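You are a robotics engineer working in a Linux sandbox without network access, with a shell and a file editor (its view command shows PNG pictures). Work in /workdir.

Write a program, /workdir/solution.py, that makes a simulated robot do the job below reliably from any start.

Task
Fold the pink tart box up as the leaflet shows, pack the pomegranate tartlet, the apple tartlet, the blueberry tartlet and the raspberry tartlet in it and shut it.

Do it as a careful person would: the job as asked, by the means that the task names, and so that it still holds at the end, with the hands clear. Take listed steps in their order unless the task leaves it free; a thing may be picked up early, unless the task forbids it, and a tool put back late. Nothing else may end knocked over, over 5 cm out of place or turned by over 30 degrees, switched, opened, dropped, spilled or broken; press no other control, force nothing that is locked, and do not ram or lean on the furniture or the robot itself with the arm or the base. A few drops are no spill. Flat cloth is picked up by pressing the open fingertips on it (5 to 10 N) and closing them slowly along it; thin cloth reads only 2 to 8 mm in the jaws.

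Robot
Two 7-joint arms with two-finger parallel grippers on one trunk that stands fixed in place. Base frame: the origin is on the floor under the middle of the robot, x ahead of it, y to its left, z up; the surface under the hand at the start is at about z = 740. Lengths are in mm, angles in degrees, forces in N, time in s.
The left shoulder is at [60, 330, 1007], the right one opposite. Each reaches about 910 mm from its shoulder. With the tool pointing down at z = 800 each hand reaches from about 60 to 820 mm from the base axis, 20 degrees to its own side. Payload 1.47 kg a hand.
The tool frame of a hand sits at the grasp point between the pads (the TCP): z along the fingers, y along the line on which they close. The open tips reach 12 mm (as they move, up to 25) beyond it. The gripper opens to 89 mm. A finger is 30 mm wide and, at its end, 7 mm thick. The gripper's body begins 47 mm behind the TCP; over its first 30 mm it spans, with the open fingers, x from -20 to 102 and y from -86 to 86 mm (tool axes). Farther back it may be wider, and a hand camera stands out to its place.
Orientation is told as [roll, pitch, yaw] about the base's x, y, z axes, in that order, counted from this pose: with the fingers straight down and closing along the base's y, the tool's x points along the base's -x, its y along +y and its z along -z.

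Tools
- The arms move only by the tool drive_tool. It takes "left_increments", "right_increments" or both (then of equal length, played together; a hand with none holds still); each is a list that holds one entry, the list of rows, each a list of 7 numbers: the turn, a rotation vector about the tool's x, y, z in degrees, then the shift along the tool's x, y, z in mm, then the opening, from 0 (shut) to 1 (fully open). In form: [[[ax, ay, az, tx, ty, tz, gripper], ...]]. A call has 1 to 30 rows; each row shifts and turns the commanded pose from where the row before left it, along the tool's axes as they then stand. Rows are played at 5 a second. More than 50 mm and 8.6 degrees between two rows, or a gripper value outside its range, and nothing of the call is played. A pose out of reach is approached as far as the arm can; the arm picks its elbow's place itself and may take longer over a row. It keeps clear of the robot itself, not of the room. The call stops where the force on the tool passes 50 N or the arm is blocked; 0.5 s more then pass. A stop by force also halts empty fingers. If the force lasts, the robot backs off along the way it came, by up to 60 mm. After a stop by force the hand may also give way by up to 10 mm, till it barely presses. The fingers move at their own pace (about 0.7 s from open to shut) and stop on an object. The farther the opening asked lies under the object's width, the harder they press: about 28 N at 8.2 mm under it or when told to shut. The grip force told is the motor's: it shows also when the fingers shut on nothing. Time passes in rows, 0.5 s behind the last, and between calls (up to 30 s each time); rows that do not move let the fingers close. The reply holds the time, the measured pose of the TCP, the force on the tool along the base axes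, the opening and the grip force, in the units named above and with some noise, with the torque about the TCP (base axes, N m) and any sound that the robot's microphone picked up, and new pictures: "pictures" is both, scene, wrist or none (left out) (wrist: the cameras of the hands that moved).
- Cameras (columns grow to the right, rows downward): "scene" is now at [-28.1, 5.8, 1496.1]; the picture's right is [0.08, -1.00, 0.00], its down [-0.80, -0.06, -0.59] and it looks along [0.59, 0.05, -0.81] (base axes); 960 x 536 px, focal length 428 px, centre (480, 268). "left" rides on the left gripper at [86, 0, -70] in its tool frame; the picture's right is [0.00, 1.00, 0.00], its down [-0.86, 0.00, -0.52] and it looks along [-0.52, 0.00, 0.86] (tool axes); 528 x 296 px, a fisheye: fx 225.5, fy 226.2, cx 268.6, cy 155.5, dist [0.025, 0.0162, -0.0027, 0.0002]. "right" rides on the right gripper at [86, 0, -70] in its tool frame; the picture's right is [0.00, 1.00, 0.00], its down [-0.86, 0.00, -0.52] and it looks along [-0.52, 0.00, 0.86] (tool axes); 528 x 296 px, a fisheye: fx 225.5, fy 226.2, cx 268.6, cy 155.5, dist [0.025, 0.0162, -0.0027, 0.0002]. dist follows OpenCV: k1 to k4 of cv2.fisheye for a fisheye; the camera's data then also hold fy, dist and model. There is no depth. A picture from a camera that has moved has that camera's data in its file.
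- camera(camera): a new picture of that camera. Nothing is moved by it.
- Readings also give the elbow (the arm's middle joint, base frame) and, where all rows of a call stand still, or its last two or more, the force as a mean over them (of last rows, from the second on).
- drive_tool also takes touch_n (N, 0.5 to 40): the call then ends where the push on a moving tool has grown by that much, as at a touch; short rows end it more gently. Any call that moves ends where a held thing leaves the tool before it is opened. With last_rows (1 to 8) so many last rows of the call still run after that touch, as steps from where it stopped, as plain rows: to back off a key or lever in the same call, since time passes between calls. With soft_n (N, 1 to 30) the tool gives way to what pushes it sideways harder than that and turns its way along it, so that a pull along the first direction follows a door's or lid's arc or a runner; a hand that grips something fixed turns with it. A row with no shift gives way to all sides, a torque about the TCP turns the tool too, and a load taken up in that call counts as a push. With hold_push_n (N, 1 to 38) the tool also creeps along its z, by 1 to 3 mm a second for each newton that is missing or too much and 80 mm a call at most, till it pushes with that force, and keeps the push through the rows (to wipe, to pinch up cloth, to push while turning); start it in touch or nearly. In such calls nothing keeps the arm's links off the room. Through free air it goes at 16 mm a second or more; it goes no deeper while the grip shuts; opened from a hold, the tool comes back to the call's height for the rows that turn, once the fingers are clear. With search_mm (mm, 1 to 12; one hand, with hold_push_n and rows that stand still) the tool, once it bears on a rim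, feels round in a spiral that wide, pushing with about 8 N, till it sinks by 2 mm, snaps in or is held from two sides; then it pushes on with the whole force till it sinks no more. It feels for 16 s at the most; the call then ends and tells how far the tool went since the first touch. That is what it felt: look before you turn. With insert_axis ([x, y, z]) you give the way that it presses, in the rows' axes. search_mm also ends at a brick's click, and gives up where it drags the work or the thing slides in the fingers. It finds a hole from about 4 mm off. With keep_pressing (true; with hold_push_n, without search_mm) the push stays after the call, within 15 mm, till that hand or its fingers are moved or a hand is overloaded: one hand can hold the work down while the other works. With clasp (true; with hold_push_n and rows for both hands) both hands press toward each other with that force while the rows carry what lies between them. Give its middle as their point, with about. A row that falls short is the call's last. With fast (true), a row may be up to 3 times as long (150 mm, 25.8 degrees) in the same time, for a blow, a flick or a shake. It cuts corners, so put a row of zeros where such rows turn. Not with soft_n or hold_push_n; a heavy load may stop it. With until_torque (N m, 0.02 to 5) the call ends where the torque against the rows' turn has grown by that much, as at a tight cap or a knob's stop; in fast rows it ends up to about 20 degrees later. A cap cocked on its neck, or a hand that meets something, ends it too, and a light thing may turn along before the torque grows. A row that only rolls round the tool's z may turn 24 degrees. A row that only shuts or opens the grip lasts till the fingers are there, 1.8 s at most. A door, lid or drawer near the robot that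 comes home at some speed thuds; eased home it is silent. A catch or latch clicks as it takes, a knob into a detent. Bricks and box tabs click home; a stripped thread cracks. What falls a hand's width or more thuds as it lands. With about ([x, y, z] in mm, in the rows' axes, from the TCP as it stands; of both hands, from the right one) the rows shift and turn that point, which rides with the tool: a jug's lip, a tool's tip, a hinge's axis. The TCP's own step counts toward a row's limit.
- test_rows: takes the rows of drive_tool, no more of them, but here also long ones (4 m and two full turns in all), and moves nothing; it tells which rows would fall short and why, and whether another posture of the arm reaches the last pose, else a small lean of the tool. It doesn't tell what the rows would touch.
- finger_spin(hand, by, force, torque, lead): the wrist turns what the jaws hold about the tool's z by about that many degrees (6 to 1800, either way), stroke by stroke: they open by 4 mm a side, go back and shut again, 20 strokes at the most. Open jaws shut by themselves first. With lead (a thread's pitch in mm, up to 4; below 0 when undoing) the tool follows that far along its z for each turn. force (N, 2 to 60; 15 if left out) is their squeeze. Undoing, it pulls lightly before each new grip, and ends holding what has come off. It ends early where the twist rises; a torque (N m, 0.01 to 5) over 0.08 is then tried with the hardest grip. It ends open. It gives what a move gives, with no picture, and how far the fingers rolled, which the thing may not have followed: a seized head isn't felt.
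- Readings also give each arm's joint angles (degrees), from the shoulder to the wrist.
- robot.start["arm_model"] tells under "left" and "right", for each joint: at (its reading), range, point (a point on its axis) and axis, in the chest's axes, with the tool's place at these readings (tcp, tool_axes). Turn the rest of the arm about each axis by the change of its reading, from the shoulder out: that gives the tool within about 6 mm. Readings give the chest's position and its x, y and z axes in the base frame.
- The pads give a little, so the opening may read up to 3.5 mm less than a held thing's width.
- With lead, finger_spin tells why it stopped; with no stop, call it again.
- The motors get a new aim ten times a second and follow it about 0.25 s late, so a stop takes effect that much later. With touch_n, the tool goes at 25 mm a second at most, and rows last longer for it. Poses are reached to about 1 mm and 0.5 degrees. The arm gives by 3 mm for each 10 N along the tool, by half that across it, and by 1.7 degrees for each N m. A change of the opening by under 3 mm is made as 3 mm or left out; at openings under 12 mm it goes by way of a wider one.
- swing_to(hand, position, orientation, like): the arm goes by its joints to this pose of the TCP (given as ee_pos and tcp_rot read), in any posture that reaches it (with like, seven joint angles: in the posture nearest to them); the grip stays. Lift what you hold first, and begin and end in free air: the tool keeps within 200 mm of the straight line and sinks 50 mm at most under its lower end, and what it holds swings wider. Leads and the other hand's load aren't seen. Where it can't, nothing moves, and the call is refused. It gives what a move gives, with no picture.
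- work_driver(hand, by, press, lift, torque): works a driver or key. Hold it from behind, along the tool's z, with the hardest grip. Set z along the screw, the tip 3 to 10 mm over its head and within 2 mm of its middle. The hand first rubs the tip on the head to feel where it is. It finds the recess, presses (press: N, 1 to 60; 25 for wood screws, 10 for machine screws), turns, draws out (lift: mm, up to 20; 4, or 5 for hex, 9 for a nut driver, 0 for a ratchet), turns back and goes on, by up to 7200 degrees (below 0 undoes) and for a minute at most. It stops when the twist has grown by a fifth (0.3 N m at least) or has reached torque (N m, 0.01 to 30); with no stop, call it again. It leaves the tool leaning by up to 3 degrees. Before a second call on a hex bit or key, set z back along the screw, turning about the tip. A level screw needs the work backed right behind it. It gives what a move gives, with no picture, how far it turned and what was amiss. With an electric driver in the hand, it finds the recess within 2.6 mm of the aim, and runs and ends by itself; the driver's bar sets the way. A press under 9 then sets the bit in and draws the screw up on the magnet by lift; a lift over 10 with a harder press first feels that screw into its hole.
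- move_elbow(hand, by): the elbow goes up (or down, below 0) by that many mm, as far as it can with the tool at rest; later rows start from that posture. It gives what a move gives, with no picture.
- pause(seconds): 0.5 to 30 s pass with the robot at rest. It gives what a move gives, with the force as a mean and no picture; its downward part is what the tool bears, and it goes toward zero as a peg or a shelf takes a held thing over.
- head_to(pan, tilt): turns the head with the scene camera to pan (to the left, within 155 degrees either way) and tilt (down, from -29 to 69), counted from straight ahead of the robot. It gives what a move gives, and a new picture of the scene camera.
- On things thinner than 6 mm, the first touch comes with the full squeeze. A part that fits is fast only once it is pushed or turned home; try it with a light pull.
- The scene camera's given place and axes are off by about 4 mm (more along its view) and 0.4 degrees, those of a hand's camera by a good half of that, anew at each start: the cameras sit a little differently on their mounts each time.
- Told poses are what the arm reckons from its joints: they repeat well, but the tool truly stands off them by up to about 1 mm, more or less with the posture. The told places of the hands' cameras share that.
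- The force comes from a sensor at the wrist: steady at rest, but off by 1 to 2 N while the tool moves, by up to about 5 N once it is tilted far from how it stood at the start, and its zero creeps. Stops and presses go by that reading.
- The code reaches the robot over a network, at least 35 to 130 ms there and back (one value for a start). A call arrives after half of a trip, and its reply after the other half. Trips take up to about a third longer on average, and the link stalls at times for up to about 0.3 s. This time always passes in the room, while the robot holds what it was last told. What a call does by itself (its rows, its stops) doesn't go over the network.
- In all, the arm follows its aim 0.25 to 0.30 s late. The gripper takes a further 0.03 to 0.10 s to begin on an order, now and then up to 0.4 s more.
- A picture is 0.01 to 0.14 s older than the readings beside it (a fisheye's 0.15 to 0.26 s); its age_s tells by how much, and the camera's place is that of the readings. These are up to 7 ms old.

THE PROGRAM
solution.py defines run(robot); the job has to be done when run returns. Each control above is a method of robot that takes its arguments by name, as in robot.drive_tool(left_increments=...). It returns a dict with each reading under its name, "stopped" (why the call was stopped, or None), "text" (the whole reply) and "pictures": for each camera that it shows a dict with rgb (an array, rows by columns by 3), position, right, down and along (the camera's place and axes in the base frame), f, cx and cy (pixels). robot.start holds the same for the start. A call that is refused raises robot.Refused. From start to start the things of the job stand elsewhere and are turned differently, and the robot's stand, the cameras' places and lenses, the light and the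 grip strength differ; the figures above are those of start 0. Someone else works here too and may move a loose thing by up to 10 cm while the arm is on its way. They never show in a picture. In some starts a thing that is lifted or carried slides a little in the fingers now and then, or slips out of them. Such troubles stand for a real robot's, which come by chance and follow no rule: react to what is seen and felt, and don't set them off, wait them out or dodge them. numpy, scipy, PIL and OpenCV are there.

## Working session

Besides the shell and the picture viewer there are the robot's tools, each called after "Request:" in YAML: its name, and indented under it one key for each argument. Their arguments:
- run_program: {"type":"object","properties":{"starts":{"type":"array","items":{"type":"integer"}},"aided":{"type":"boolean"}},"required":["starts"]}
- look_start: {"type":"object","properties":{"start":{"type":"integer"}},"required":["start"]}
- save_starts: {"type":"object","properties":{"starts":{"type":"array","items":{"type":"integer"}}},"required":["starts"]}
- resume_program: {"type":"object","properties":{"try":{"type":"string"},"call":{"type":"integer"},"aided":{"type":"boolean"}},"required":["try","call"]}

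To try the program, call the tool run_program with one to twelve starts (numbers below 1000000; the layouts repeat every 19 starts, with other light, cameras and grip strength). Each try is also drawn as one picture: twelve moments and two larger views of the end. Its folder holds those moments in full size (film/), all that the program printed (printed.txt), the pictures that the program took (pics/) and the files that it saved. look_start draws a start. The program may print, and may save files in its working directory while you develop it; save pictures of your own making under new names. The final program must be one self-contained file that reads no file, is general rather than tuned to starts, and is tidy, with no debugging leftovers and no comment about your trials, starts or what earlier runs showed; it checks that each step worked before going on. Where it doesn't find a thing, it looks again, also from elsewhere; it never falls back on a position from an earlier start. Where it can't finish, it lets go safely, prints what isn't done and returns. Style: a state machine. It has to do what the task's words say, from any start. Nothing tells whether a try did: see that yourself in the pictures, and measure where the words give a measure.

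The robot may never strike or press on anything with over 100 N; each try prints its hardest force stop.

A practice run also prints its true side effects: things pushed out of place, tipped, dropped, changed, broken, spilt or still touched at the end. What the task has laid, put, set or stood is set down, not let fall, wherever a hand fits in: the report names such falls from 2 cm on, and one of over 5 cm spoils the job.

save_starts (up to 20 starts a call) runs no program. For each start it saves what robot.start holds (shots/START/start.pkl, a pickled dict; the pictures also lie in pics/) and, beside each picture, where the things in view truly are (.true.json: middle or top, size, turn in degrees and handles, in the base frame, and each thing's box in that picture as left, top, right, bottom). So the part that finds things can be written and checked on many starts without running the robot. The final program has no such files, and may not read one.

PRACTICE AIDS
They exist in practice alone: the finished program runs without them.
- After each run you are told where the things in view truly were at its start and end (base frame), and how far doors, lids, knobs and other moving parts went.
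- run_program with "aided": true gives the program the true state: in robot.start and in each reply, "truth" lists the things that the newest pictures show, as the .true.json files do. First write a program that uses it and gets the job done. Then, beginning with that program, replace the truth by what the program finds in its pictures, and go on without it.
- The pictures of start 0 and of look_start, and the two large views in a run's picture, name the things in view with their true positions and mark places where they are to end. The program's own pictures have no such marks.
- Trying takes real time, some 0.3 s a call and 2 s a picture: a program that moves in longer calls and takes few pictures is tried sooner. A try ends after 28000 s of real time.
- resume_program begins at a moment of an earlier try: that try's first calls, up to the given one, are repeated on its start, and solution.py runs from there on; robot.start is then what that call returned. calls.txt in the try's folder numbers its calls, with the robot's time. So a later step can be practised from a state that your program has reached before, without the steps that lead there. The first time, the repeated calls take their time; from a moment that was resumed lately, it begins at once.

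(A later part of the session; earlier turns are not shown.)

Request:
run_program:
  starts: [114,115,118,119,121,124,127,129]
  aided: true

```text
start 114: the program ran to its end; ended at 761 s after 377 calls; force stops 1, the hardest at 50 N; side effects: none; picture: runs/030_start114/film.png
truly, at the start (base frame, mm): pink tart box middle [473.0, -86.0, 741.0], turned -3.0 degrees; pomegranate tartlet middle [685.0, 151.0, 761.0], turned -86.0 degrees; pink tart box inside top [473.0, -84.0, 743.0], turned -3.0 degrees; apple tartlet middle [692.0, 59.0, 761.0], turned -46.0 degrees; blueberry tartlet middle [699.0, -32.0, 761.0], turned -6.0 degrees; raspberry tartlet middle [706.0, -124.0, 761.0], turned 34.0 degrees; pink tart box left lid wing middle [383.0, 152.0, 741.0], turned to 0.0 degrees (shut 90.0, open 0.0); pink tart box lid middle [485.0, 143.0, 741.0], turned to 0.0 degrees (shut 90.0, open 0.0); pink tart box lid flap middle [491.0, 251.0, 741.0], turned to 0.0 degrees (shut 90.0, open 0.0); lolly stick middle [570.0, 360.0, 795.0], turned -90.0 degrees; pink tart box left back ear middle [367.0, 37.0, 741.0], turned to 0.0 degrees (shut 90.0, open 0.0); pink tart box back wall middle [479.0, 31.0, 741.0], turned to -0.0 degrees (shut 90.0, open 0.0); pink tart box right lid wing middle [587.0, 141.0, 741.0], turned to 0.0 degrees (shut 90.0, open 0.0); red mould lid middle [410.0, 372.0, 750.0], turned -90.0 degrees; pink tart box left front ear middle [354.0, -197.0, 741.0], turned to -0.0 degrees (shut 90.0, open 0.0); lolly stick middle [620.0, 360.0, 795.0], turned -90.0 degrees
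truly, at the end (base frame, mm): pink tart box middle [442.0, -200.0, 741.0], turned 0.0 degrees; pomegranate tartlet middle [407.0, -161.0, 756.0], turned -116.0 degrees; pink tart box inside top [442.0, -199.0, 743.0], turned 0.0 degrees; apple tartlet middle [409.0, -228.0, 756.0], turned 25.0 degrees; raspberry tartlet middle [478.0, -162.0, 756.0], turned 56.0 degrees; lolly stick middle [570.0, 405.0, 795.0], turned -90.0 degrees; lolly stick middle [570.0, 360.0, 795.0], turned -90.0 degrees; stand post middle [570.0, 450.0, 793.0], turned -90.0 degrees; lolly stick middle [620.0, 405.0, 795.0], turned -90.0 degrees; lolly stick middle [620.0, 360.0, 795.0], turned -90.0 degrees; yellow mould lid middle [488.0, 372.0, 750.0], turned -90.0 degrees; blue mould lid middle [488.0, 450.0, 750.0], turned -90.0 degrees; stand post middle [620.0, 450.0, 793.0], turned -90.0 degrees; pink tart box wall top middle [442.0, -289.0, 793.0], turned to 86.3 degrees (shut 90.0, open 0.0); red mould lid middle [410.0, 372.0, 750.0], turned -90.0 degrees; green mould lid middle [410.0, 450.0, 750.0], turned -90.0 degrees
truly, parts that move: pink tart box left lid wing turns from 90 (shut) to 0 (open) degrees: 0 at the start, 0 to 136.4 on the way, 91.1 at the end; pink tart box lid turns from 90 (shut) to 0 (open) degrees: 0 at the start, -2.8 to 92.3 on the way, 92.3 at the end; pink tart box lid flap turns from 90 (shut) to 0 (open) degrees: 0 at the start, 0 to 99.1 on the way, 87.4 at the end; pink tart box left back ear turns from 90 (shut) to 0 (open) degrees: 0 at the start, -68.8 to 128.6 on the way, 89.4 at the end; pink tart box back wall turns from 90 (shut) to 0 (open) degrees: -0 at the start, -0 to 90.5 on the way, 87.5 at the end; pink tart box right lid wing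 turns from 90 (shut) to 0 (open) degrees: 0 at the start, 0 to 138.8 on the way, 91.1 at the end; pink tart box left front ear turns from 90 (shut) to 0 (open) degrees: -0 at the start, -68.8 to 127 on the way, 89.6 at the end; pink tart box inner wall turns from 90 (shut) to 0 (open) degrees: 0 at the start, 0 to 110.3 on the way, 92.9 at the end

start 115: the program ran to its end; ended at 655 s after 310 calls; force stops 0; side effects: none; picture: runs/030_start115/film.png
truly, at the start (base frame, mm): pink tart box middle [458.0, -23.0, 741.0], turned -7.0 degrees; pomegranate tartlet middle [687.0, 161.0, 761.0], turned -92.0 degrees; pink tart box inside top [458.0, -21.0, 743.0], turned -7.0 degrees; apple tartlet middle [683.0, 69.0, 761.0], turned -52.0 degrees; blueberry tartlet middle [680.0, -23.0, 761.0], turned -12.0 degrees; raspberry tartlet middle [676.0, -115.0, 761.0], turned 28.0 degrees; pink tart box left lid wing middle [384.0, 220.0, 741.0], turned to 0.0 degrees (shut 90.0, open 0.0); pink tart box lid middle [485.0, 205.0, 741.0], turned to 0.0 degrees (shut 90.0, open 0.0); pink tart box left back ear middle [360.0, 106.0, 741.0], turned to 0.0 degrees (shut 90.0, open 0.0); pink tart box lid flap middle [497.0, 312.0, 741.0], turned to 0.0 degrees (shut 90.0, open 0.0); pink tart box back wall middle [472.0, 94.0, 741.0], turned to -0.0 degrees (shut 90.0, open 0.0); lolly stick middle [570.0, 410.0, 795.0], turned -90.0 degrees; pink tart box left front ear middle [333.0, -126.0, 741.0], turned to -0.0 degrees (shut 90.0, open 0.0); pink tart box right lid wing middle [586.0, 196.0, 741.0], turned to 0.0 degrees (shut 90.0, open 0.0); pink tart box front wall middle [444.0, -139.0, 741.0], turned to -0.0 degrees (shut 90.0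, open 0.0); pink tart box wall top middle [441.0, -168.0, 741.0], turned to -0.0 degrees (shut 90.0, open 0.0)
truly, at the end (base frame, mm): pink tart box middle [441.0, -146.0, 741.0], turned 0.0 degrees; pomegranate tartlet middle [406.0, -106.0, 756.0], turned -123.0 degrees; pink tart box inside top [441.0, -144.0, 743.0], turned 0.0 degrees; apple tartlet middle [407.0, -177.0, 756.0], turned 16.0 degrees; blueberry tartlet middle [478.0, -176.0, 756.0], turned -79.0 degrees; raspberry tartlet middle [478.0, -106.0, 756.0], turned 53.0 degrees; lolly stick middle [570.0, 410.0, 795.0], turned -90.0 degrees; lolly stick middle [570.0, 455.0, 795.0], turned -90.0 degrees; lolly stick middle [620.0, 410.0, 795.0], turned -90.0 degrees; lolly stick middle [620.0, 455.0, 795.0], turned -90.0 degrees; stand post middle [570.0, 500.0, 793.0], turned -90.0 degrees; yellow mould lid middle [488.0, 422.0, 750.0], turned -90.0 degrees; red mould lid middle [410.0, 422.0, 750.0], turned -90.0 degrees; stand post middle [620.0, 500.0, 793.0], turned -90.0 degrees; blue mould lid middle [488.0, 500.0, 750.0], turned -90.0 degrees; green mould lid middle [410.0, 500.0, 750.0], turned -90.0 degrees
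truly, parts that move: pink tart box left lid wing turns from 90 (shut) to 0 (open) degrees: 0 at the start, 0 to 137.3 on the way, 91 at the end; pink tart box lid turns from 90 (shut) to 0 (open) degrees: 0 at the start, -1.5 to 91.8 on the way, 91.8 at the end; pink tart box left back ear turns from 90 (shut) to 0 (open) degrees: 0 at the start, -71.5 to 125.9 on the way, 89.5 at the end; pink tart box lid flap turns from 90 (shut) to 0 (open) degrees: 0 at the start, 0 to 102.2 on the way, 88 at the end; pink tart box back wall turns from 90 (shut) to 0 (open) degrees: -0 at the start, -0 to 90.5 on the way, 88.1 at the end; pink tart box left front ear turns from 90 (shut) to 0 (open) degrees: -0 at the start, -70.6 to 126.1 on the way, 89.6 at the end; pink tart box right lid wing turns from 90 (shut) to 0 (open) degrees: 0 at the start, 0 to 138.6 on the way, 91 at the end; pink tart box front wall turns from 90 (shut) to 0 (open) degrees: -0 at the start, -0 to 90.5 on the way, 89.5 at the end

start 118: the program ran to its end; ended at 498 s after 250 calls; force stops 0; side effects: none; picture: runs/030_start118/film.png
truly, at the start (base frame, mm): pink tart box middle [450.0, 39.0, 741.0], turned 2.0 degrees; pomegranate tartlet middle [692.0, 3.0, 761.0], turned 91.0 degrees; pink tart box inside top [450.0, 41.0, 743.0], turned 2.0 degrees; apple tartlet middle [691.0, 95.0, 761.0], turned 131.0 degrees; blueberry tartlet middle [689.0, 187.0, 761.0], turned 171.0 degrees; raspberry tartlet middle [688.0, 279.0, 761.0], turned -149.0 degrees; pink tart box inner wall middle [457.0, -135.0, 741.0], turned to 0.0 degrees (shut 90.0, open 0.0); pink tart box wall top middle [456.0, -107.0, 741.0], turned to -0.0 degrees (shut 90.0, open 0.0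); pink tart box front wall middle [455.0, -78.0, 741.0], turned to -0.0 degrees (shut 90.0, open 0.0); pink tart box left front ear middle [343.0, -83.0, 741.0], turned to -0.0 degrees (shut 90.0, open 0.0); pink tart box right front ear middle [567.0, -74.0, 741.0], turned to -0.0 degrees (shut 90.0, open 0.0); pink tart box lid middle [442.0, 268.0, 741.0], turned to 0.0 degrees (shut 90.0, open 0.0); pink tart box back wall middle [446.0, 156.0, 741.0], turned to -0.0 degrees (shut 90.0, open 0.0); pink tart box left lid wing middle [340.0, 268.0, 741.0], turned to 0.0 degrees (shut 90.0, open 0.0); pink tart box left back ear middle [334.0, 151.0, 741.0], turned to 0.0 degrees (shut 90.0, open 0.0); pink tart box left side middle [338.0, 35.0, 741.0], turned to 0.0 degrees (shut 90.0, open 0.0)
truly, at the end (base frame, mm): pink tart box middle [440.0, -95.0, 742.0], turned 0.0 degrees; pomegranate tartlet middle [692.0, 3.0, 761.0], turned 91.0 degrees; pink tart box inside top [440.0, -93.0, 743.0], turned 0.0 degrees; apple tartlet middle [691.0, 95.0, 761.0], turned 131.0 degrees; blueberry tartlet middle [689.0, 187.0, 761.0], turned 171.0 degrees; raspberry tartlet middle [688.0, 279.0, 761.0], turned -149.0 degrees; lolly stick middle [570.0, 460.0, 795.0], turned -90.0 degrees; lolly stick middle [570.0, 505.0, 795.0], turned -90.0 degrees; lolly stick middle [620.0, 460.0, 795.0], turned -90.0 degrees; lolly stick middle [620.0, 505.0, 795.0], turned -90.0 degrees; yellow mould lid middle [488.0, 472.0, 750.0], turned -90.0 degrees; red mould lid middle [410.0, 472.0, 750.0], turned -90.0 degrees; stand post middle [570.0, 550.0, 793.0], turned -90.0 degrees; blue mould lid middle [488.0, 550.0, 750.0], turned -90.0 degrees; stand post middle [620.0,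 550.0, 793.0], turned -90.0 degrees; drying block middle [595.0, 505.0, 753.0], turned -90.0 degrees
truly, parts that move: pink tart box inner wall turns from 90 (shut) to 0 (open) degrees: 0 at the start, 0 to 118.9 on the way, 66.8 at the end; pink tart box wall top turns from 90 (shut) to 0 (open) degrees: -0 at the start, -0 to 98.2 on the way, 52.5 at the end; pink tart box front wall turns from 90 (shut) to 0 (open) degrees: -0 at the start, -0 to 90.5 on the way, 52.3 at the end; pink tart box left front ear turns from 90 (shut) to 0 (open) degrees: -0 at the start, -67.6 to 127.1 on the way, 87.5 at the end; pink tart box right front ear turns from 90 (shut) to 0 (open) degrees: -0 at the start, -56.5 to 158.2 on the way, 87.5 at the end; pink tart box lid turns from 90 (shut) to 0 (open) degrees: 0 at the start, 0 to 0.2 on the way, 0 at the end; pink tart box back wall turns from 90 (shut) to 0 (open) degrees: -0 at the start, -0.1 to -0 on the way, -0 at the end; pink tart box left lid wing turns from 90 (shut) to 0 (open) degrees: 0 at the start, 0 to 0.1 on the way, 0.1 at the end

start 119: the program ran to its end; ended at 749 s after 368 calls; force stops 0; side effects: none; picture: runs/030_start119/film.png
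truly, at the start (base frame, mm): pink tart box middle [338.0, 87.0, 741.0], turned 3.0 degrees; pomegranate tartlet middle [570.0, 183.0, 761.0], turned -90.0 degrees; pink tart box inside top [338.0, 89.0, 743.0], turned 3.0 degrees; apple tartlet middle [570.0, 91.0, 761.0], turned -50.0 degrees; blueberry tartlet middle [569.0, -1.0, 761.0], turned -10.0 degrees; raspberry tartlet middle [568.0, -93.0, 761.0], turned 30.0 degrees; pink tart box right front ear middle [455.0, -25.0, 741.0], turned to -0.0 degrees (shut 90.0, open 0.0); pink tart box inner wall middle [346.0, -87.0, 741.0], turned to 0.0 degrees (shut 90.0, open 0.0); pink tart box wall top middle [345.0, -59.0, 741.0], turned to -0.0 degrees (shut 90.0, open 0.0); pink tart box front wall middle [343.0, -30.0, 741.0], turned to -0.0 degrees (shut 90.0, open 0.0); tart board middle [569.0, 45.0, 744.0], turned -90.0 degrees; pink tart box right side middle [450.0, 93.0, 741.0], turned to 0.0 degrees (shut 90.0, open 0.0); pink tart box right back ear middle [444.0, 209.0, 741.0], turned to 0.0 degrees (shut 90.0, open 0.0); pink tart box back wall middle [332.0, 205.0, 741.0], turned to -0.0 degrees (shut 90.0, open 0.0); pink tart box right lid wing middle [429.0, 325.0, 741.0], turned to 0.0 degrees (shut 90.0, open 0.0); pink tart box lid middle [327.0, 317.0, 741.0], turned to 0.0 degrees (shut 90.0, open 0.0)
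truly, at the end (base frame, mm): pink tart box middle [363.0, -45.0, 741.0], turned 0.0 degrees; pomegranate tartlet middle [329.0, -9.0, 756.0], turned -180.0 degrees; pink tart box inside top [363.0, -44.0, 743.0], turned 0.0 degrees; apple tartlet middle [331.0, -79.0, 756.0], turned -48.0 degrees; blueberry tartlet middle [401.0, -78.0, 756.0], turned -89.0 degrees; raspberry tartlet middle [399.0, -8.0, 756.0], turned 52.0 degrees; lolly stick middle [470.0, 510.0, 795.0], turned -90.0 degrees; lolly stick middle [520.0, 510.0, 795.0], turned -90.0 degrees; lolly stick middle [470.0, 555.0, 795.0], turned -90.0 degrees; lolly stick middle [520.0, 555.0, 795.0], turned -90.0 degrees; stand post middle [470.0, 600.0, 793.0], turned -90.0 degrees; stand post middle [520.0, 600.0, 793.0], turned -90.0 degrees; yellow mould lid middle [388.0, 522.0, 750.0], turned -90.0 degrees; drying block middle [495.0, 555.0, 753.0], turned -90.0 degrees; red mould lid middle [310.0, 522.0, 750.0], turned -90.0 degrees; blue mould lid middle [388.0, 600.0, 750.0], turned -90.0 degrees
truly, parts that move: pink tart box right front ear turns from 90 (shut) to 0 (open) degrees: -0 at the start, -56.7 to 156.8 on the way, 89.6 at the end; pink tart box inner wall turns from 90 (shut) to 0 (open) degrees: 0 at the start, 0 to 111.2 on the way, 92.2 at the end; pink tart box wall top turns from 90 (shut) to 0 (open) degrees: -0 at the start, -0 to 98.2 on the way, 87 at the end; pink tart box front wall turns from 90 (shut) to 0 (open) degrees: -0 at the start, -0 to 90.5 on the way, 89.4 at the end; pink tart box right side turns from 90 (shut) to 0 (open) degrees: 0 at the start, 0 to 154.2 on the way, 90 at the end; pink tart box right back ear turns from 90 (shut) to 0 (open) degrees: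 0 at the start, -56.7 to 160.1 on the way, 89.5 at the end; pink tart box back wall turns from 90 (shut) to 0 (open) degrees: -0 at the start, -0.2 to 90.5 on the way, 87.5 at the end; pink tart box right lid wing turns from 90 (shut) to 0 (open) degrees: 0 at the start, 0 to 141 on the way, 91.7 at the end

start 121: the program ran to its end; ended at 991 s after 421 calls; force stops 0; side effects: none; picture: runs/030_start121/film.png
truly, at the start (base frame, mm): pink tart box middle [409.0, -185.0, 741.0], turned -5.0 degrees; pomegranate tartlet middle [598.0, -9.0, 761.0], turned -94.0 degrees; pink tart box inside top [409.0, -183.0, 743.0], turned -5.0 degrees; apple tartlet middle [592.0, -100.0, 761.0], turned -54.0 degrees; blueberry tartlet middle [587.0, -192.0, 761.0], turned -14.0 degrees; raspberry tartlet middle [581.0, -284.0, 761.0], turned 26.0 degrees; pink tart box right front ear middle [510.0, -312.0, 741.0], turned to -0.0 degrees (shut 90.0, open 0.0); pink tart box wall top middle [395.0, -331.0, 741.0], turned to -0.0 degrees (shut 90.0, open 0.0); pink tart box right lid wing middle [532.0, 37.0, 741.0], turned to 0.0 degrees (shut 90.0, open 0.0); pink tart box inner wall middle [393.0, -359.0, 741.0], turned to 0.0 degrees (shut 90.0, open 0.0); pink tart box front wall middle [398.0, -302.0, 741.0], turned to -0.0 degrees (shut 90.0, open 0.0); pink tart box lid middle [430.0, 43.0, 741.0], turned to 0.0 degrees (shut 90.0, open 0.0); pink tart box right back ear middle [531.0, -79.0, 741.0], turned to 0.0 degrees (shut 90.0, open 0.0); pink tart box back wall middle [420.0, -68.0, 741.0], turned to -0.0 degrees (shut 90.0, open 0.0); pink tart box right side middle [520.0, -195.0, 741.0], turned to 0.0 degrees (shut 90.0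, open 0.0); pink tart box lid flap middle [440.0, 150.0, 741.0], turned to 0.0 degrees (shut 90.0, open 0.0)
truly, at the end (base frame, mm): pink tart box middle [378.0, -228.0, 741.0], turned 0.0 degrees; pomegranate tartlet middle [343.0, -198.0, 756.0], turned -168.0 degrees; pink tart box inside top [378.0, -226.0, 743.0], turned 0.0 degrees; apple tartlet middle [344.0, -265.0, 756.0], turned -33.0 degrees; blueberry tartlet middle [412.0, -263.0, 756.0], turned -76.0 degrees; raspberry tartlet middle [411.0, -195.0, 756.0], turned 66.0 degrees; lolly stick middle [470.0, 328.0, 795.0], turned -89.0 degrees; lolly stick middle [518.0, 332.0, 795.0], turned -89.0 degrees; stand post middle [468.0, 373.0, 793.0], turned -89.0 degrees; stand post middle [519.0, 375.0, 793.0], turned -89.0 degrees; lolly stick middle [471.0, 284.0, 795.0], turned -93.0 degrees; lolly stick middle [521.0, 287.0, 795.0], turned -88.0 degrees; drying block middle [495.0, 329.0, 753.0], turned -88.0 degrees; pink tart box wall top middle [378.0, -316.0, 793.0], turned to 88.5 degrees (shut 90.0, open 0.0); blue mould lid middle [388.0, 400.0, 750.0], turned -90.0 degrees; pink tart box right front ear middle [435.0, -316.0, 767.0], turned to 89.6 degrees (shut 90.0, open 0.0)
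truly, parts that move: pink tart box right front ear turns from 90 (shut) to 0 (open) degrees: -0 at the start, -50.2 to 160.1 on the way, 89.6 at the end; pink tart box wall top turns from 90 (shut) to 0 (open) degrees: -0 at the start, -0 to 98.7 on the way, 88.5 at the end; pink tart box right lid wing turns from 90 (shut) to 0 (open) degrees: 0 at the start, 0 to 143.2 on the way, 92.8 at the end; pink tart box inner wall turns from 90 (shut) to 0 (open) degrees: 0 at the start, 0 to 110.4 on the way, 90.7 at the end; pink tart box front wall turns from 90 (shut) to 0 (open) degrees: -0 at the start, -0 to 90.5 on the way, 89.5 at the end; pink tart box lid turns from 90 (shut) to 0 (open) degrees: 0 at the start, -104.7 to 11.1 on the way, -47 at the end; pink tart box right back ear turns from 90 (shut) to 0 (open) degrees: 0 at the start, -50.2 to 158.5 on the way, 86.7 at the end; pink tart box back wall turns from 90 (shut) to 0 (open) degrees: -0 at the start, -0.3 to 36.8 on the way, 36.8 at the end

start 124: the program ran to its end; ended at 665 s after 321 calls; force stops 0; side effects: none; picture: runs/030_start124/film.png
truly, at the start (base frame, mm): pink tart box middle [529.0, -48.0, 741.0], turned 20.0 degrees; pomegranate tartlet middle [738.0, 210.0, 761.0], turned -86.0 degrees; pink tart box inside top [529.0, -47.0, 743.0], turned 20.0 degrees; apple tartlet middle [744.0, 118.0, 761.0], turned -46.0 degrees; blueberry tartlet middle [750.0, 26.0, 761.0], turned -6.0 degrees; raspberry tartlet middle [756.0, -66.0, 761.0], turned 34.0 degrees; pink tart box lid middle [452.0, 167.0, 741.0], turned to 0.0 degrees (shut 90.0, open 0.0); pink tart box left lid wing middle [354.0, 136.0, 741.0], turned to 0.0 degrees (shut 90.0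, open 0.0); pink tart box lid flap middle [415.0, 268.0, 741.0], turned to 0.0 degrees (shut 90.0, open 0.0); pink tart box right lid wing middle [546.0, 205.0, 741.0], turned to 0.0 degrees (shut 90.0, open 0.0); pink tart box back wall middle [489.0, 62.0, 741.0], turned to -0.0 degrees (shut 90.0, open 0.0); pink tart box left back ear middle [384.0, 23.0, 741.0], turned to 0.0 degrees (shut 90.0, open 0.0); pink tart box left side middle [424.0, -87.0, 741.0], turned to 0.0 degrees (shut 90.0, open 0.0); pink tart box right back ear middle [595.0, 99.0, 741.0], turned to 0.0 degrees (shut 90.0, open 0.0); pink tart box left front ear middle [464.0, -197.0, 741.0], turned to -0.0 degrees (shut 90.0, open 0.0); pink tart box front wall middle [569.0, -159.0, 741.0], turned to -0.0 degrees (shut 90.0, open 0.0)
truly, at the end (base frame, mm): pink tart box middle [493.0, -94.0, 741.0], turned 0.0 degrees; pomegranate tartlet middle [457.0, -55.0, 756.0], turned -123.0 degrees; pink tart box inside top [493.0, -92.0, 743.0], turned 0.0 degrees; apple tartlet middle [455.0, -127.0, 756.0], turned 12.0 degrees; blueberry tartlet middle [529.0, -125.0, 756.0], turned -28.0 degrees; raspberry tartlet middle [528.0, -57.0, 756.0], turned 51.0 degrees; lolly stick middle [620.0, 460.0, 795.0], turned -90.0 degrees; lolly stick middle [620.0, 505.0, 795.0], turned -90.0 degrees; red mould lid middle [460.0, 472.0, 750.0], turned -90.0 degrees; yellow mould lid middle [538.0, 472.0, 750.0], turned -90.0 degrees; lolly stick middle [670.0, 460.0, 795.0], turned -90.0 degrees; lolly stick middle [670.0, 505.0, 795.0], turned -90.0 degrees; green mould lid middle [460.0, 550.0, 750.0], turned -90.0 degrees; stand post middle [620.0, 550.0, 793.0], turned -90.0 degrees; blue mould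 lid middle [538.0, 550.0, 750.0], turned -90.0 degrees; drying block middle [645.0, 505.0, 753.0], turned -90.0 degrees
truly, parts that move: pink tart box lid turns from 90 (shut) to 0 (open) degrees: 0 at the start, -1.3 to 90.6 on the way, 90.6 at the end; pink tart box left lid wing turns from 90 (shut) to 0 (open) degrees: 0 at the start, 0 to 131.8 on the way, 90.1 at the end; pink tart box lid flap turns from 90 (shut) to 0 (open) degrees: 0 at the start, 0 to 99.7 on the way, 89 at the end; pink tart box right lid wing turns from 90 (shut) to 0 (open) degrees: 0 at the start, 0 to 142.6 on the way, 91.6 at the end; pink tart box back wall turns from 90 (shut) to 0 (open) degrees: -0 at the start, -0.1 to 90.5 on the way, 88.3 at the end; pink tart box left back ear turns from 90 (shut) to 0 (open) degrees: 0 at the start, -68.5 to 126.5 on the way, 89.5 at the end; pink tart box left side turns from 90 (shut) to 0 (open) degrees: 0 at the start, 0 to 157.8 on the way, 89.2 at the end; pink tart box right back ear turns from 90 (shut) to 0 (open) degrees: 0 at the start, -31.2 to 161.5 on the way, 89.5 at the end

start 127: the program ran to its end; ended at 695 s after 335 calls; force stops 1, the hardest at 54 N; side effects: none; picture: runs/030_start127/film.png
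truly, at the start (base frame, mm): pink tart box middle [440.0, -36.0, 741.0], turned 17.0 degrees; pomegranate tartlet middle [687.0, 85.0, 761.0], turned -92.0 degrees; pink tart box inside top [440.0, -34.0, 743.0], turned 17.0 degrees; apple tartlet middle [684.0, -7.0, 761.0], turned -52.0 degrees; blueberry tartlet middle [681.0, -99.0, 761.0], turned -12.0 degrees; raspberry tartlet middle [677.0, -191.0, 761.0], turned 28.0 degrees; pink tart box right lid wing middle [468.0, 217.0, 741.0], turned to 0.0 degrees (shut 90.0, open 0.0); pink tart box lid middle [372.0, 183.0, 741.0], turned to -0.0 degrees (shut 90.0, open 0.0); pink tart box right back ear middle [512.0, 109.0, 741.0], turned to 0.0 degrees (shut 90.0, open 0.0); lolly stick middle [570.0, 410.0, 795.0], turned -90.0 degrees; pink tart box back wall middle [405.0, 76.0, 741.0], turned to -0.0 degrees (shut 90.0, open 0.0); pink tart box left front ear middle [368.0, -181.0, 741.0], turned to -0.0 degrees (shut 90.0, open 0.0); pink tart box lid flap middle [339.0, 285.0, 741.0], turned to 0.0 degrees (shut 90.0, open 0.0); pink tart box wall top middle [484.0, -175.0, 741.0], turned to -0.0 degrees (shut 90.0, open 0.0); pink tart box front wall middle [475.0, -148.0, 741.0], turned to -0.0 degrees (shut 90.0, open 0.0); pink tart box inner wall middle [492.0, -202.0, 741.0], turned to -0.0 degrees (shut 90.0, open 0.0)
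truly, at the end (base frame, mm): pink tart box middle [446.0, -153.0, 741.0], turned -1.0 degrees; pomegranate tartlet middle [413.0, -115.0, 756.0], turned -119.0 degrees; pink tart box inside top [446.0, -151.0, 743.0], turned -1.0 degrees; apple tartlet middle [409.0, -182.0, 756.0], turned -34.0 degrees; blueberry tartlet middle [483.0, -184.0, 756.0], turned -81.0 degrees; raspberry tartlet middle [483.0, -113.0, 756.0], turned 55.0 degrees; lolly stick middle [570.0, 410.0, 795.0], turned -90.0 degrees; lolly stick middle [570.0, 455.0, 795.0], turned -90.0 degrees; lolly stick middle [620.0, 410.0, 795.0], turned -90.0 degrees; lolly stick middle [620.0, 455.0, 795.0], turned -90.0 degrees; stand post middle [570.0, 500.0, 793.0], turned -90.0 degrees; yellow mould lid middle [488.0, 422.0, 750.0], turned -90.0 degrees; red mould lid middle [410.0, 422.0, 750.0], turned -90.0 degrees; blue mould lid middle [488.0, 500.0, 750.0], turned -90.0 degrees; stand post middle [620.0, 500.0, 793.0], turned -90.0 degrees; green mould lid middle [410.0, 500.0, 750.0], turned -90.0 degrees
truly, parts that move: pink tart box right lid wing turns from 90 (shut) to 0 (open) degrees: 0 at the start, 0 to 144.2 on the way, 92.4 at the end; pink tart box lid turns from 90 (shut) to 0 (open) degrees: -0 at the start, -2.5 to 92 on the way, 92 at the end; pink tart box right back ear turns from 90 (shut) to 0 (open) degrees: 0 at the start, -53.8 to 160.1 on the way, 89.4 at the end; pink tart box back wall turns from 90 (shut) to 0 (open) degrees: -0 at the start, -0 to 90.5 on the way, 87.5 at the end; pink tart box left front ear turns from 90 (shut) to 0 (open) degrees: -0 at the start, -69.1 to 128.6 on the way, 89.6 at the end; pink tart box lid flap turns from 90 (shut)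 to 0 (open) degrees: 0 at the start, 0 to 101.3 on the way, 87.7 at the end; pink tart box wall top turns from 90 (shut) to 0 (open) degrees: -0 at the start, -0 to 98.3 on the way, 80.4 at the end; pink tart box front wall turns from 90 (shut) to 0 (open) degrees: -0 at the start, -0 to 90.5 on the way, 89.5 at the end

start 129: the program ran to its end; ended at 724 s after 362 calls; force stops 0; side effects: none; picture: runs/030_start129/film.png
truly, at the start (base frame, mm): pink tart box middle [397.0, -37.0, 741.0], turned -1.0 degrees; pomegranate tartlet middle [595.0, 287.0, 761.0], turned -93.0 degrees; pink tart box inside top [397.0, -35.0, 743.0], turned -1.0 degrees; apple tartlet middle [591.0, 195.0, 761.0], turned -53.0 degrees; blueberry tartlet middle [587.0, 103.0, 761.0], turned -13.0 degrees; raspberry tartlet middle [582.0, 11.0, 761.0], turned 27.0 degrees; pink tart box right front ear middle [508.0, -156.0, 741.0], turned to -0.0 degrees (shut 90.0, open 0.0); pink tart box right side middle [510.0, -38.0, 741.0], turned to 0.0 degrees (shut 90.0, open 0.0); pink tart box front wall middle [396.0, -154.0, 741.0], turned to -0.0 degrees (shut 90.0, open 0.0); pink tart box wall top middle [395.0, -183.0, 741.0], turned to -0.0 degrees (shut 90.0, open 0.0); pink tart box inner wall middle [395.0, -212.0, 741.0], turned to -0.0 degrees (shut 90.0, open 0.0); pink tart box lid middle [400.0, 192.0, 741.0], turned to 0.0 degrees (shut 90.0, open 0.0); pink tart box lid flap middle [402.0, 300.0, 741.0], turned to 0.0 degrees (shut 90.0, open 0.0); pink tart box right lid wing middle [502.0, 194.0, 741.0], turned to 0.0 degrees (shut 90.0, open 0.0); pink tart box right back ear middle [511.0, 78.0, 741.0], turned to 0.0 degrees (shut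 90.0, open 0.0); pink tart box left lid wing middle [299.0, 197.0, 741.0], turned to 0.0 degrees (shut 90.0, open 0.0)
truly, at the end (base frame, mm): pink tart box middle [377.0, -48.0, 741.0], turned 0.0 degrees; pomegranate tartlet middle [345.0, -12.0, 756.0], turned -132.0 degrees; pink tart box inside top [377.0, -47.0, 743.0], turned 0.0 degrees; apple tartlet middle [346.0, -81.0, 756.0], turned 11.0 degrees; blueberry tartlet middle [418.0, -82.0, 756.0], turned -100.0 degrees; raspberry tartlet middle [416.0, -11.0, 756.0], turned 35.0 degrees; lolly stick middle [470.0, 510.0, 795.0], turned -90.0 degrees; lolly stick middle [520.0, 510.0, 795.0], turned -90.0 degrees; lolly stick middle [470.0, 555.0, 795.0], turned -90.0 degrees; lolly stick middle [520.0, 555.0, 795.0], turned -90.0 degrees; stand post middle [470.0, 600.0, 793.0], turned -90.0 degrees; stand post middle [520.0, 600.0, 793.0], turned -90.0 degrees; yellow mould lid middle [388.0, 522.0, 750.0], turned -90.0 degrees; drying block middle [495.0, 555.0, 753.0], turned -90.0 degrees; red mould lid middle [310.0, 522.0, 750.0], turned -90.0 degrees; blue mould lid middle [388.0, 600.0, 750.0], turned -90.0 degrees
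truly, parts that move: pink tart box right front ear turns from 90 (shut) to 0 (open) degrees: -0 at the start, -56 to 158.1 on the way, 89.6 at the end; pink tart box right side turns from 90 (shut) to 0 (open) degrees: 0 at the start, 0 to 154 on the way, 89.9 at the end; pink tart box front wall turns from 90 (shut) to 0 (open) degrees: -0 at the start, -0 to 90.5 on the way, 89.5 at the end; pink tart box wall top turns from 90 (shut) to 0 (open) degrees: -0 at the start, -0 to 98.4 on the way, 86 at the end; pink tart box inner wall turns from 90 (shut) to 0 (open) degrees: -0 at the start, -0 to 109 on the way, 93.2 at the end; pink tart box lid turns from 90 (shut) to 0 (open) degrees: 0 at the start, -2.8 to 92.2 on the way, 92.2 at the end; pink tart box lid flap turns from 90 (shut) to 0 (open) degrees: 0 at the start, 0 to 102 on the way, 87.4 at the end; pink tart box right lid wing turns from 90 (shut) to 0 (open) degrees: 0 at the start, 0 to 135.5 on the way, 90.1 at the end
```

```bash
cd /workdir; wc -l src/*.py; cat src/a_base.py
```

```text
  211 src/a_base.py
  321 src/b_vision.py
  690 src/c_job.py
 1222 total
"""Fold the pink tart box, pack the four tartlets and shut it.

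The job is a state machine (see Job). Before each step the box is measured, by fitting a drawing
of it to a picture, and the next step is chosen from what is still unfolded.

Box frame: origin under the middle of the base, X away from the robot, Y toward the lid, Z up.
Lengths are in mm, angles in degrees, forces in N.
"""
import contextlib
import re
from collections import Counter, namedtuple

import cv2
import numpy as np
from scipy.spatial.transform import Rotation

TABLE = 740.0
LEFT, RIGHT = 'left', 'right'
NEAR, FAR = -1, 1
SHOULDER = {LEFT: (60, 330, 1007), RIGHT: (60, -330, 1007)}
OPEN = 88.9
CAMERA = (86, 0, -70)  # in the tool frame
X, Y, Z = np.eye(3)


class Mishap(Exception):
    """A move or a step did not go as planned."""


# ---------------------------------------------------------------- geometry

Aim = namedtuple('Aim', 'position axes opening')
DOWN = np.diag([-1.0, 1.0, -1.0])


def vec(*values):
    return np.array(values, float)


def cos_sin(angle):
    return np.cos(np.radians(angle)), np.sin(np.radians(angle))


def turn(axis, angle):
    """Matrix of a turn about 'x', 'y', 'z' or a unit vector."""
    axis = np.eye(3)['xyz'.index(axis)] if isinstance(axis, str) else axis
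    return cv2.Rodrigues(axis * np.radians(angle))[0]


def tool(lean=0.0, tip_out=0.0, heading=0.0):
    """Tool axes with the fingers down and the camera toward +X, the fingers then swung toward
    +Y by lean and toward +X by tip_out, and all of it turned about Z by heading."""
    return turn('z', heading) @ turn('y', -tip_out) @ turn('x', lean) @ np.diag([1.0, -1.0, -1.0])


def tip_length(opening):
    """How far the fingertips reach beyond the TCP."""
    return np.sqrt(55 ** 2 - (opening / 2 - 9) ** 2) - 30.04


class Frame:
    """A frame that stands on the table."""

    def __init__(self, x, y, yaw=0.0):
        self.origin, self.axes, self.yaw = vec(x, y, TABLE), turn('z', yaw), yaw

    def point(self, local):
        return self.origin + np.asarray(local, float) @ self.axes.T

    def local(self, point):
        return (np.asarray(point, float) - self.origin) @ self.axes

    def aim(self, place, axes, opening=0.0, offset=(0, 0, 0)):
        """Puts the point at offset (tool axes, from the middle of the fingertips) at place."""
        axes = self.axes @ axes
        return Aim(self.point(place) - axes @ (vec(*offset) + vec(0, 0, tip_length(opening))), axes, opening)

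    def against(self, axes, hinge, flat, folded, angle, radius):
        """Shut fingers on the outside of a panel that has turned by angle from flat toward folded."""
        c, s = cos_sin(angle)
        along, outward = c * flat + s * folded, s * flat - c * folded
        corner = np.clip(outward @ axes / 0.3, -1, 1) * vec(15, 6.5, 0)
        return self.aim(vec(*hinge) + radius * along + 1.5 * outward + axes @ corner, axes)

    def pitched(self, angle):
        """This frame tipped up about the foot of the front wall."""
        frame, foot = Frame(0, 0, self.yaw), vec(0, -93, 0)
        frame.axes = self.axes @ turn('x', angle)
        frame.origin = self.point(foot) - frame.axes @ foot
        return frame


# ---------------------------------------------------------------- arms

class Arms:
    """Moves of both hands through absolute aims, on top of the robot's incremental rows."""

    def __init__(self, robot):
        self.robot, self.reading = robot, dict(robot.start)
        self.aim = {hand: self.measured(hand) for hand in (LEFT, RIGHT)}
        self.clicks = 0
        self.gripping = None  # the hand that is meant to have something in its jaws

    def call(self, control, **arguments):
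        try:
            reply = getattr(self.robot, control)(**arguments)
        except self.robot.Refused as refusal:
            raise Mishap(f'{control} was refused: {refusal}') from refusal
        self.reading.update(reply)
        self.clicks += sum(line.count('click') for line in reply['text'].splitlines() if line.startswith('heard'))
        return reply

    def measured(self, hand):
        axes = Rotation.from_euler('xyz', self.reading[hand + '_tcp_rot'], degrees=True).as_matrix() @ DOWN
        return Aim(vec(*self.reading[hand + '_ee_pos']), axes, float(np.clip(self.opening(hand), 0, OPEN)))

    def opening(self, hand):
        return self.reading[hand + '_opening']

    def squeeze(self, hand):
        return self.reading[hand + '_finger_force']

    def tip(self, hand):
        position, axes, opening = self.measured(hand)
        return position + axes[:, 2] * tip_length(opening)

    def sync(self, hand):
        self.aim[hand] = self.measured(hand)._replace(opening=self.aim[hand].opening)

    def subdivide(self, hand, way, step):
        aims = [self.aim[hand]]
        for goal in way:
            start = aims[-1]
            shift = goal.position - start.position
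            twist = Rotation.from_matrix(start.axes.T @ goal.axes).as_rotvec()
            count = int(max(np.linalg.norm(shift) / step, np.degrees(np.linalg.norm(twist)) / 8.3)) + 1
            aims += [Aim(start.position + shift * k, start.axes @ Rotation.from_rotvec(twist * k).as_matrix(),
                         goal.opening) for k in np.arange(1, count + 1) / count]
        return aims[1:]

    def rows(self, hand, aims):
        rows = []
        for start, goal in zip([self.aim[hand]] + aims, aims):
            twist = np.degrees(Rotation.from_matrix(start.axes.T @ goal.axes).as_rotvec())
            rows.append([*twist.tolist(), *((goal.position - start.position) @ start.axes).tolist(),
                         float(goal.opening / OPEN)])
        return rows

    def move_together(self, ways, step=40.0, **options):
        """Plays a way for each hand. Tells whether it ended at a touch that was asked for."""
        paths = {hand: self.subdivide(hand, way, step) for hand, way in ways.items()}
        length = max(map(len, paths.values()))
        paths = {hand: path + path[-1:] * (length - len(path)) for hand, path in paths.items()}
        for first in range(0, length, 30):
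            rows = {hand + '_increments': [self.rows(hand, path[first:first + 30])] for hand, path in paths.items()}
            reply = self.call('drive_tool', **rows, **options)
            trouble = reply['stopped'] or next((s for s in reply['text'].splitlines() if 'out of reach' in s), '')
            for hand, path in paths.items():
                self.aim[hand] = path[first:first + 30][-1]
                if trouble or 'hold_push_n' in options:
                    self.sync(hand)
            if 'as was asked' in trouble:
                return True
            if 'left the tool' in trouble and f'{self.gripping} hand' not in trouble:
                # Card that gives way between the jaws is reported as lost; the way goes on from there.
                row = re.search(r'row (\d+)', trouble)
                done = min(first + (int(row[1]) if row else 30), length) - 1
                return self.move_together({hand: path[done:] for hand, path in paths.items()}, step, **options)
            if trouble:
                for hand in paths:
                    self.aim[hand] = self.measured(hand) if hand != self.gripping else self.aim[hand]
                raise Mishap(trouble)
        return False

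    def move(self, hand, way, **options):
        return self.move_together({hand: way}, **options)

    def swing(self, hand, aim, like):
        orientation = Rotation.from_matrix(aim.axes @ DOWN).as_euler('xyz', degrees=True)
        reply = self.call('swing_to', hand=hand, position=aim.position.tolist(), orientation=orientation.tolist(),
                          like=[float(angle) for angle in like])
        self.sync(hand)
        if reply['stopped']:
            raise Mishap(reply['stopped'])

    def press(self, hand, aim, force):
        """Bears down from just above aim and keeps doing so while the other hand works."""
        self.move(hand, [aim._replace(position=aim.position + vec(0, 0, 3))])
        # The arm yields away from its shoulder under load; pressing a little toward it cancels that.
        home = (SHOULDER[hand] - aim.position) * vec(1, 1, 0)
        way = (0.3 * home / np.linalg.norm(home) - vec(0, 0, 1)) @ aim.axes
        self.move(hand, [self.aim[hand]] * 8, hold_push_n=force, keep_pressing=True,
                  insert_axis=(way / np.linalg.norm(way)).tolist())

    def lift(self, hand, height):
        """Straight up. After a press the robot's own aim lies deeper than the tool, hence the sync."""
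        above = self.aim[hand]._replace(position=self.aim[hand].position + vec(0, 0, height))
        self.move(hand, [above, above])
        self.sync(hand)

    def set_opening(self, hand, opening, rows=3):
        self.move(hand, [self.aim[hand]._replace(opening=opening)] * rows)

    def wait(self, seconds):
        self.call('pause', seconds=float(seconds))

    def picture(self, camera, control='camera', **arguments):
        """A new picture, with the places of the hands that may show in it."""
        picture = self.call(control, **(arguments or {'camera': camera}))['pictures'][camera]
        return dict(picture, position=vec(*picture['position']), hands=[*map(self.measured, (LEFT, RIGHT))])
```

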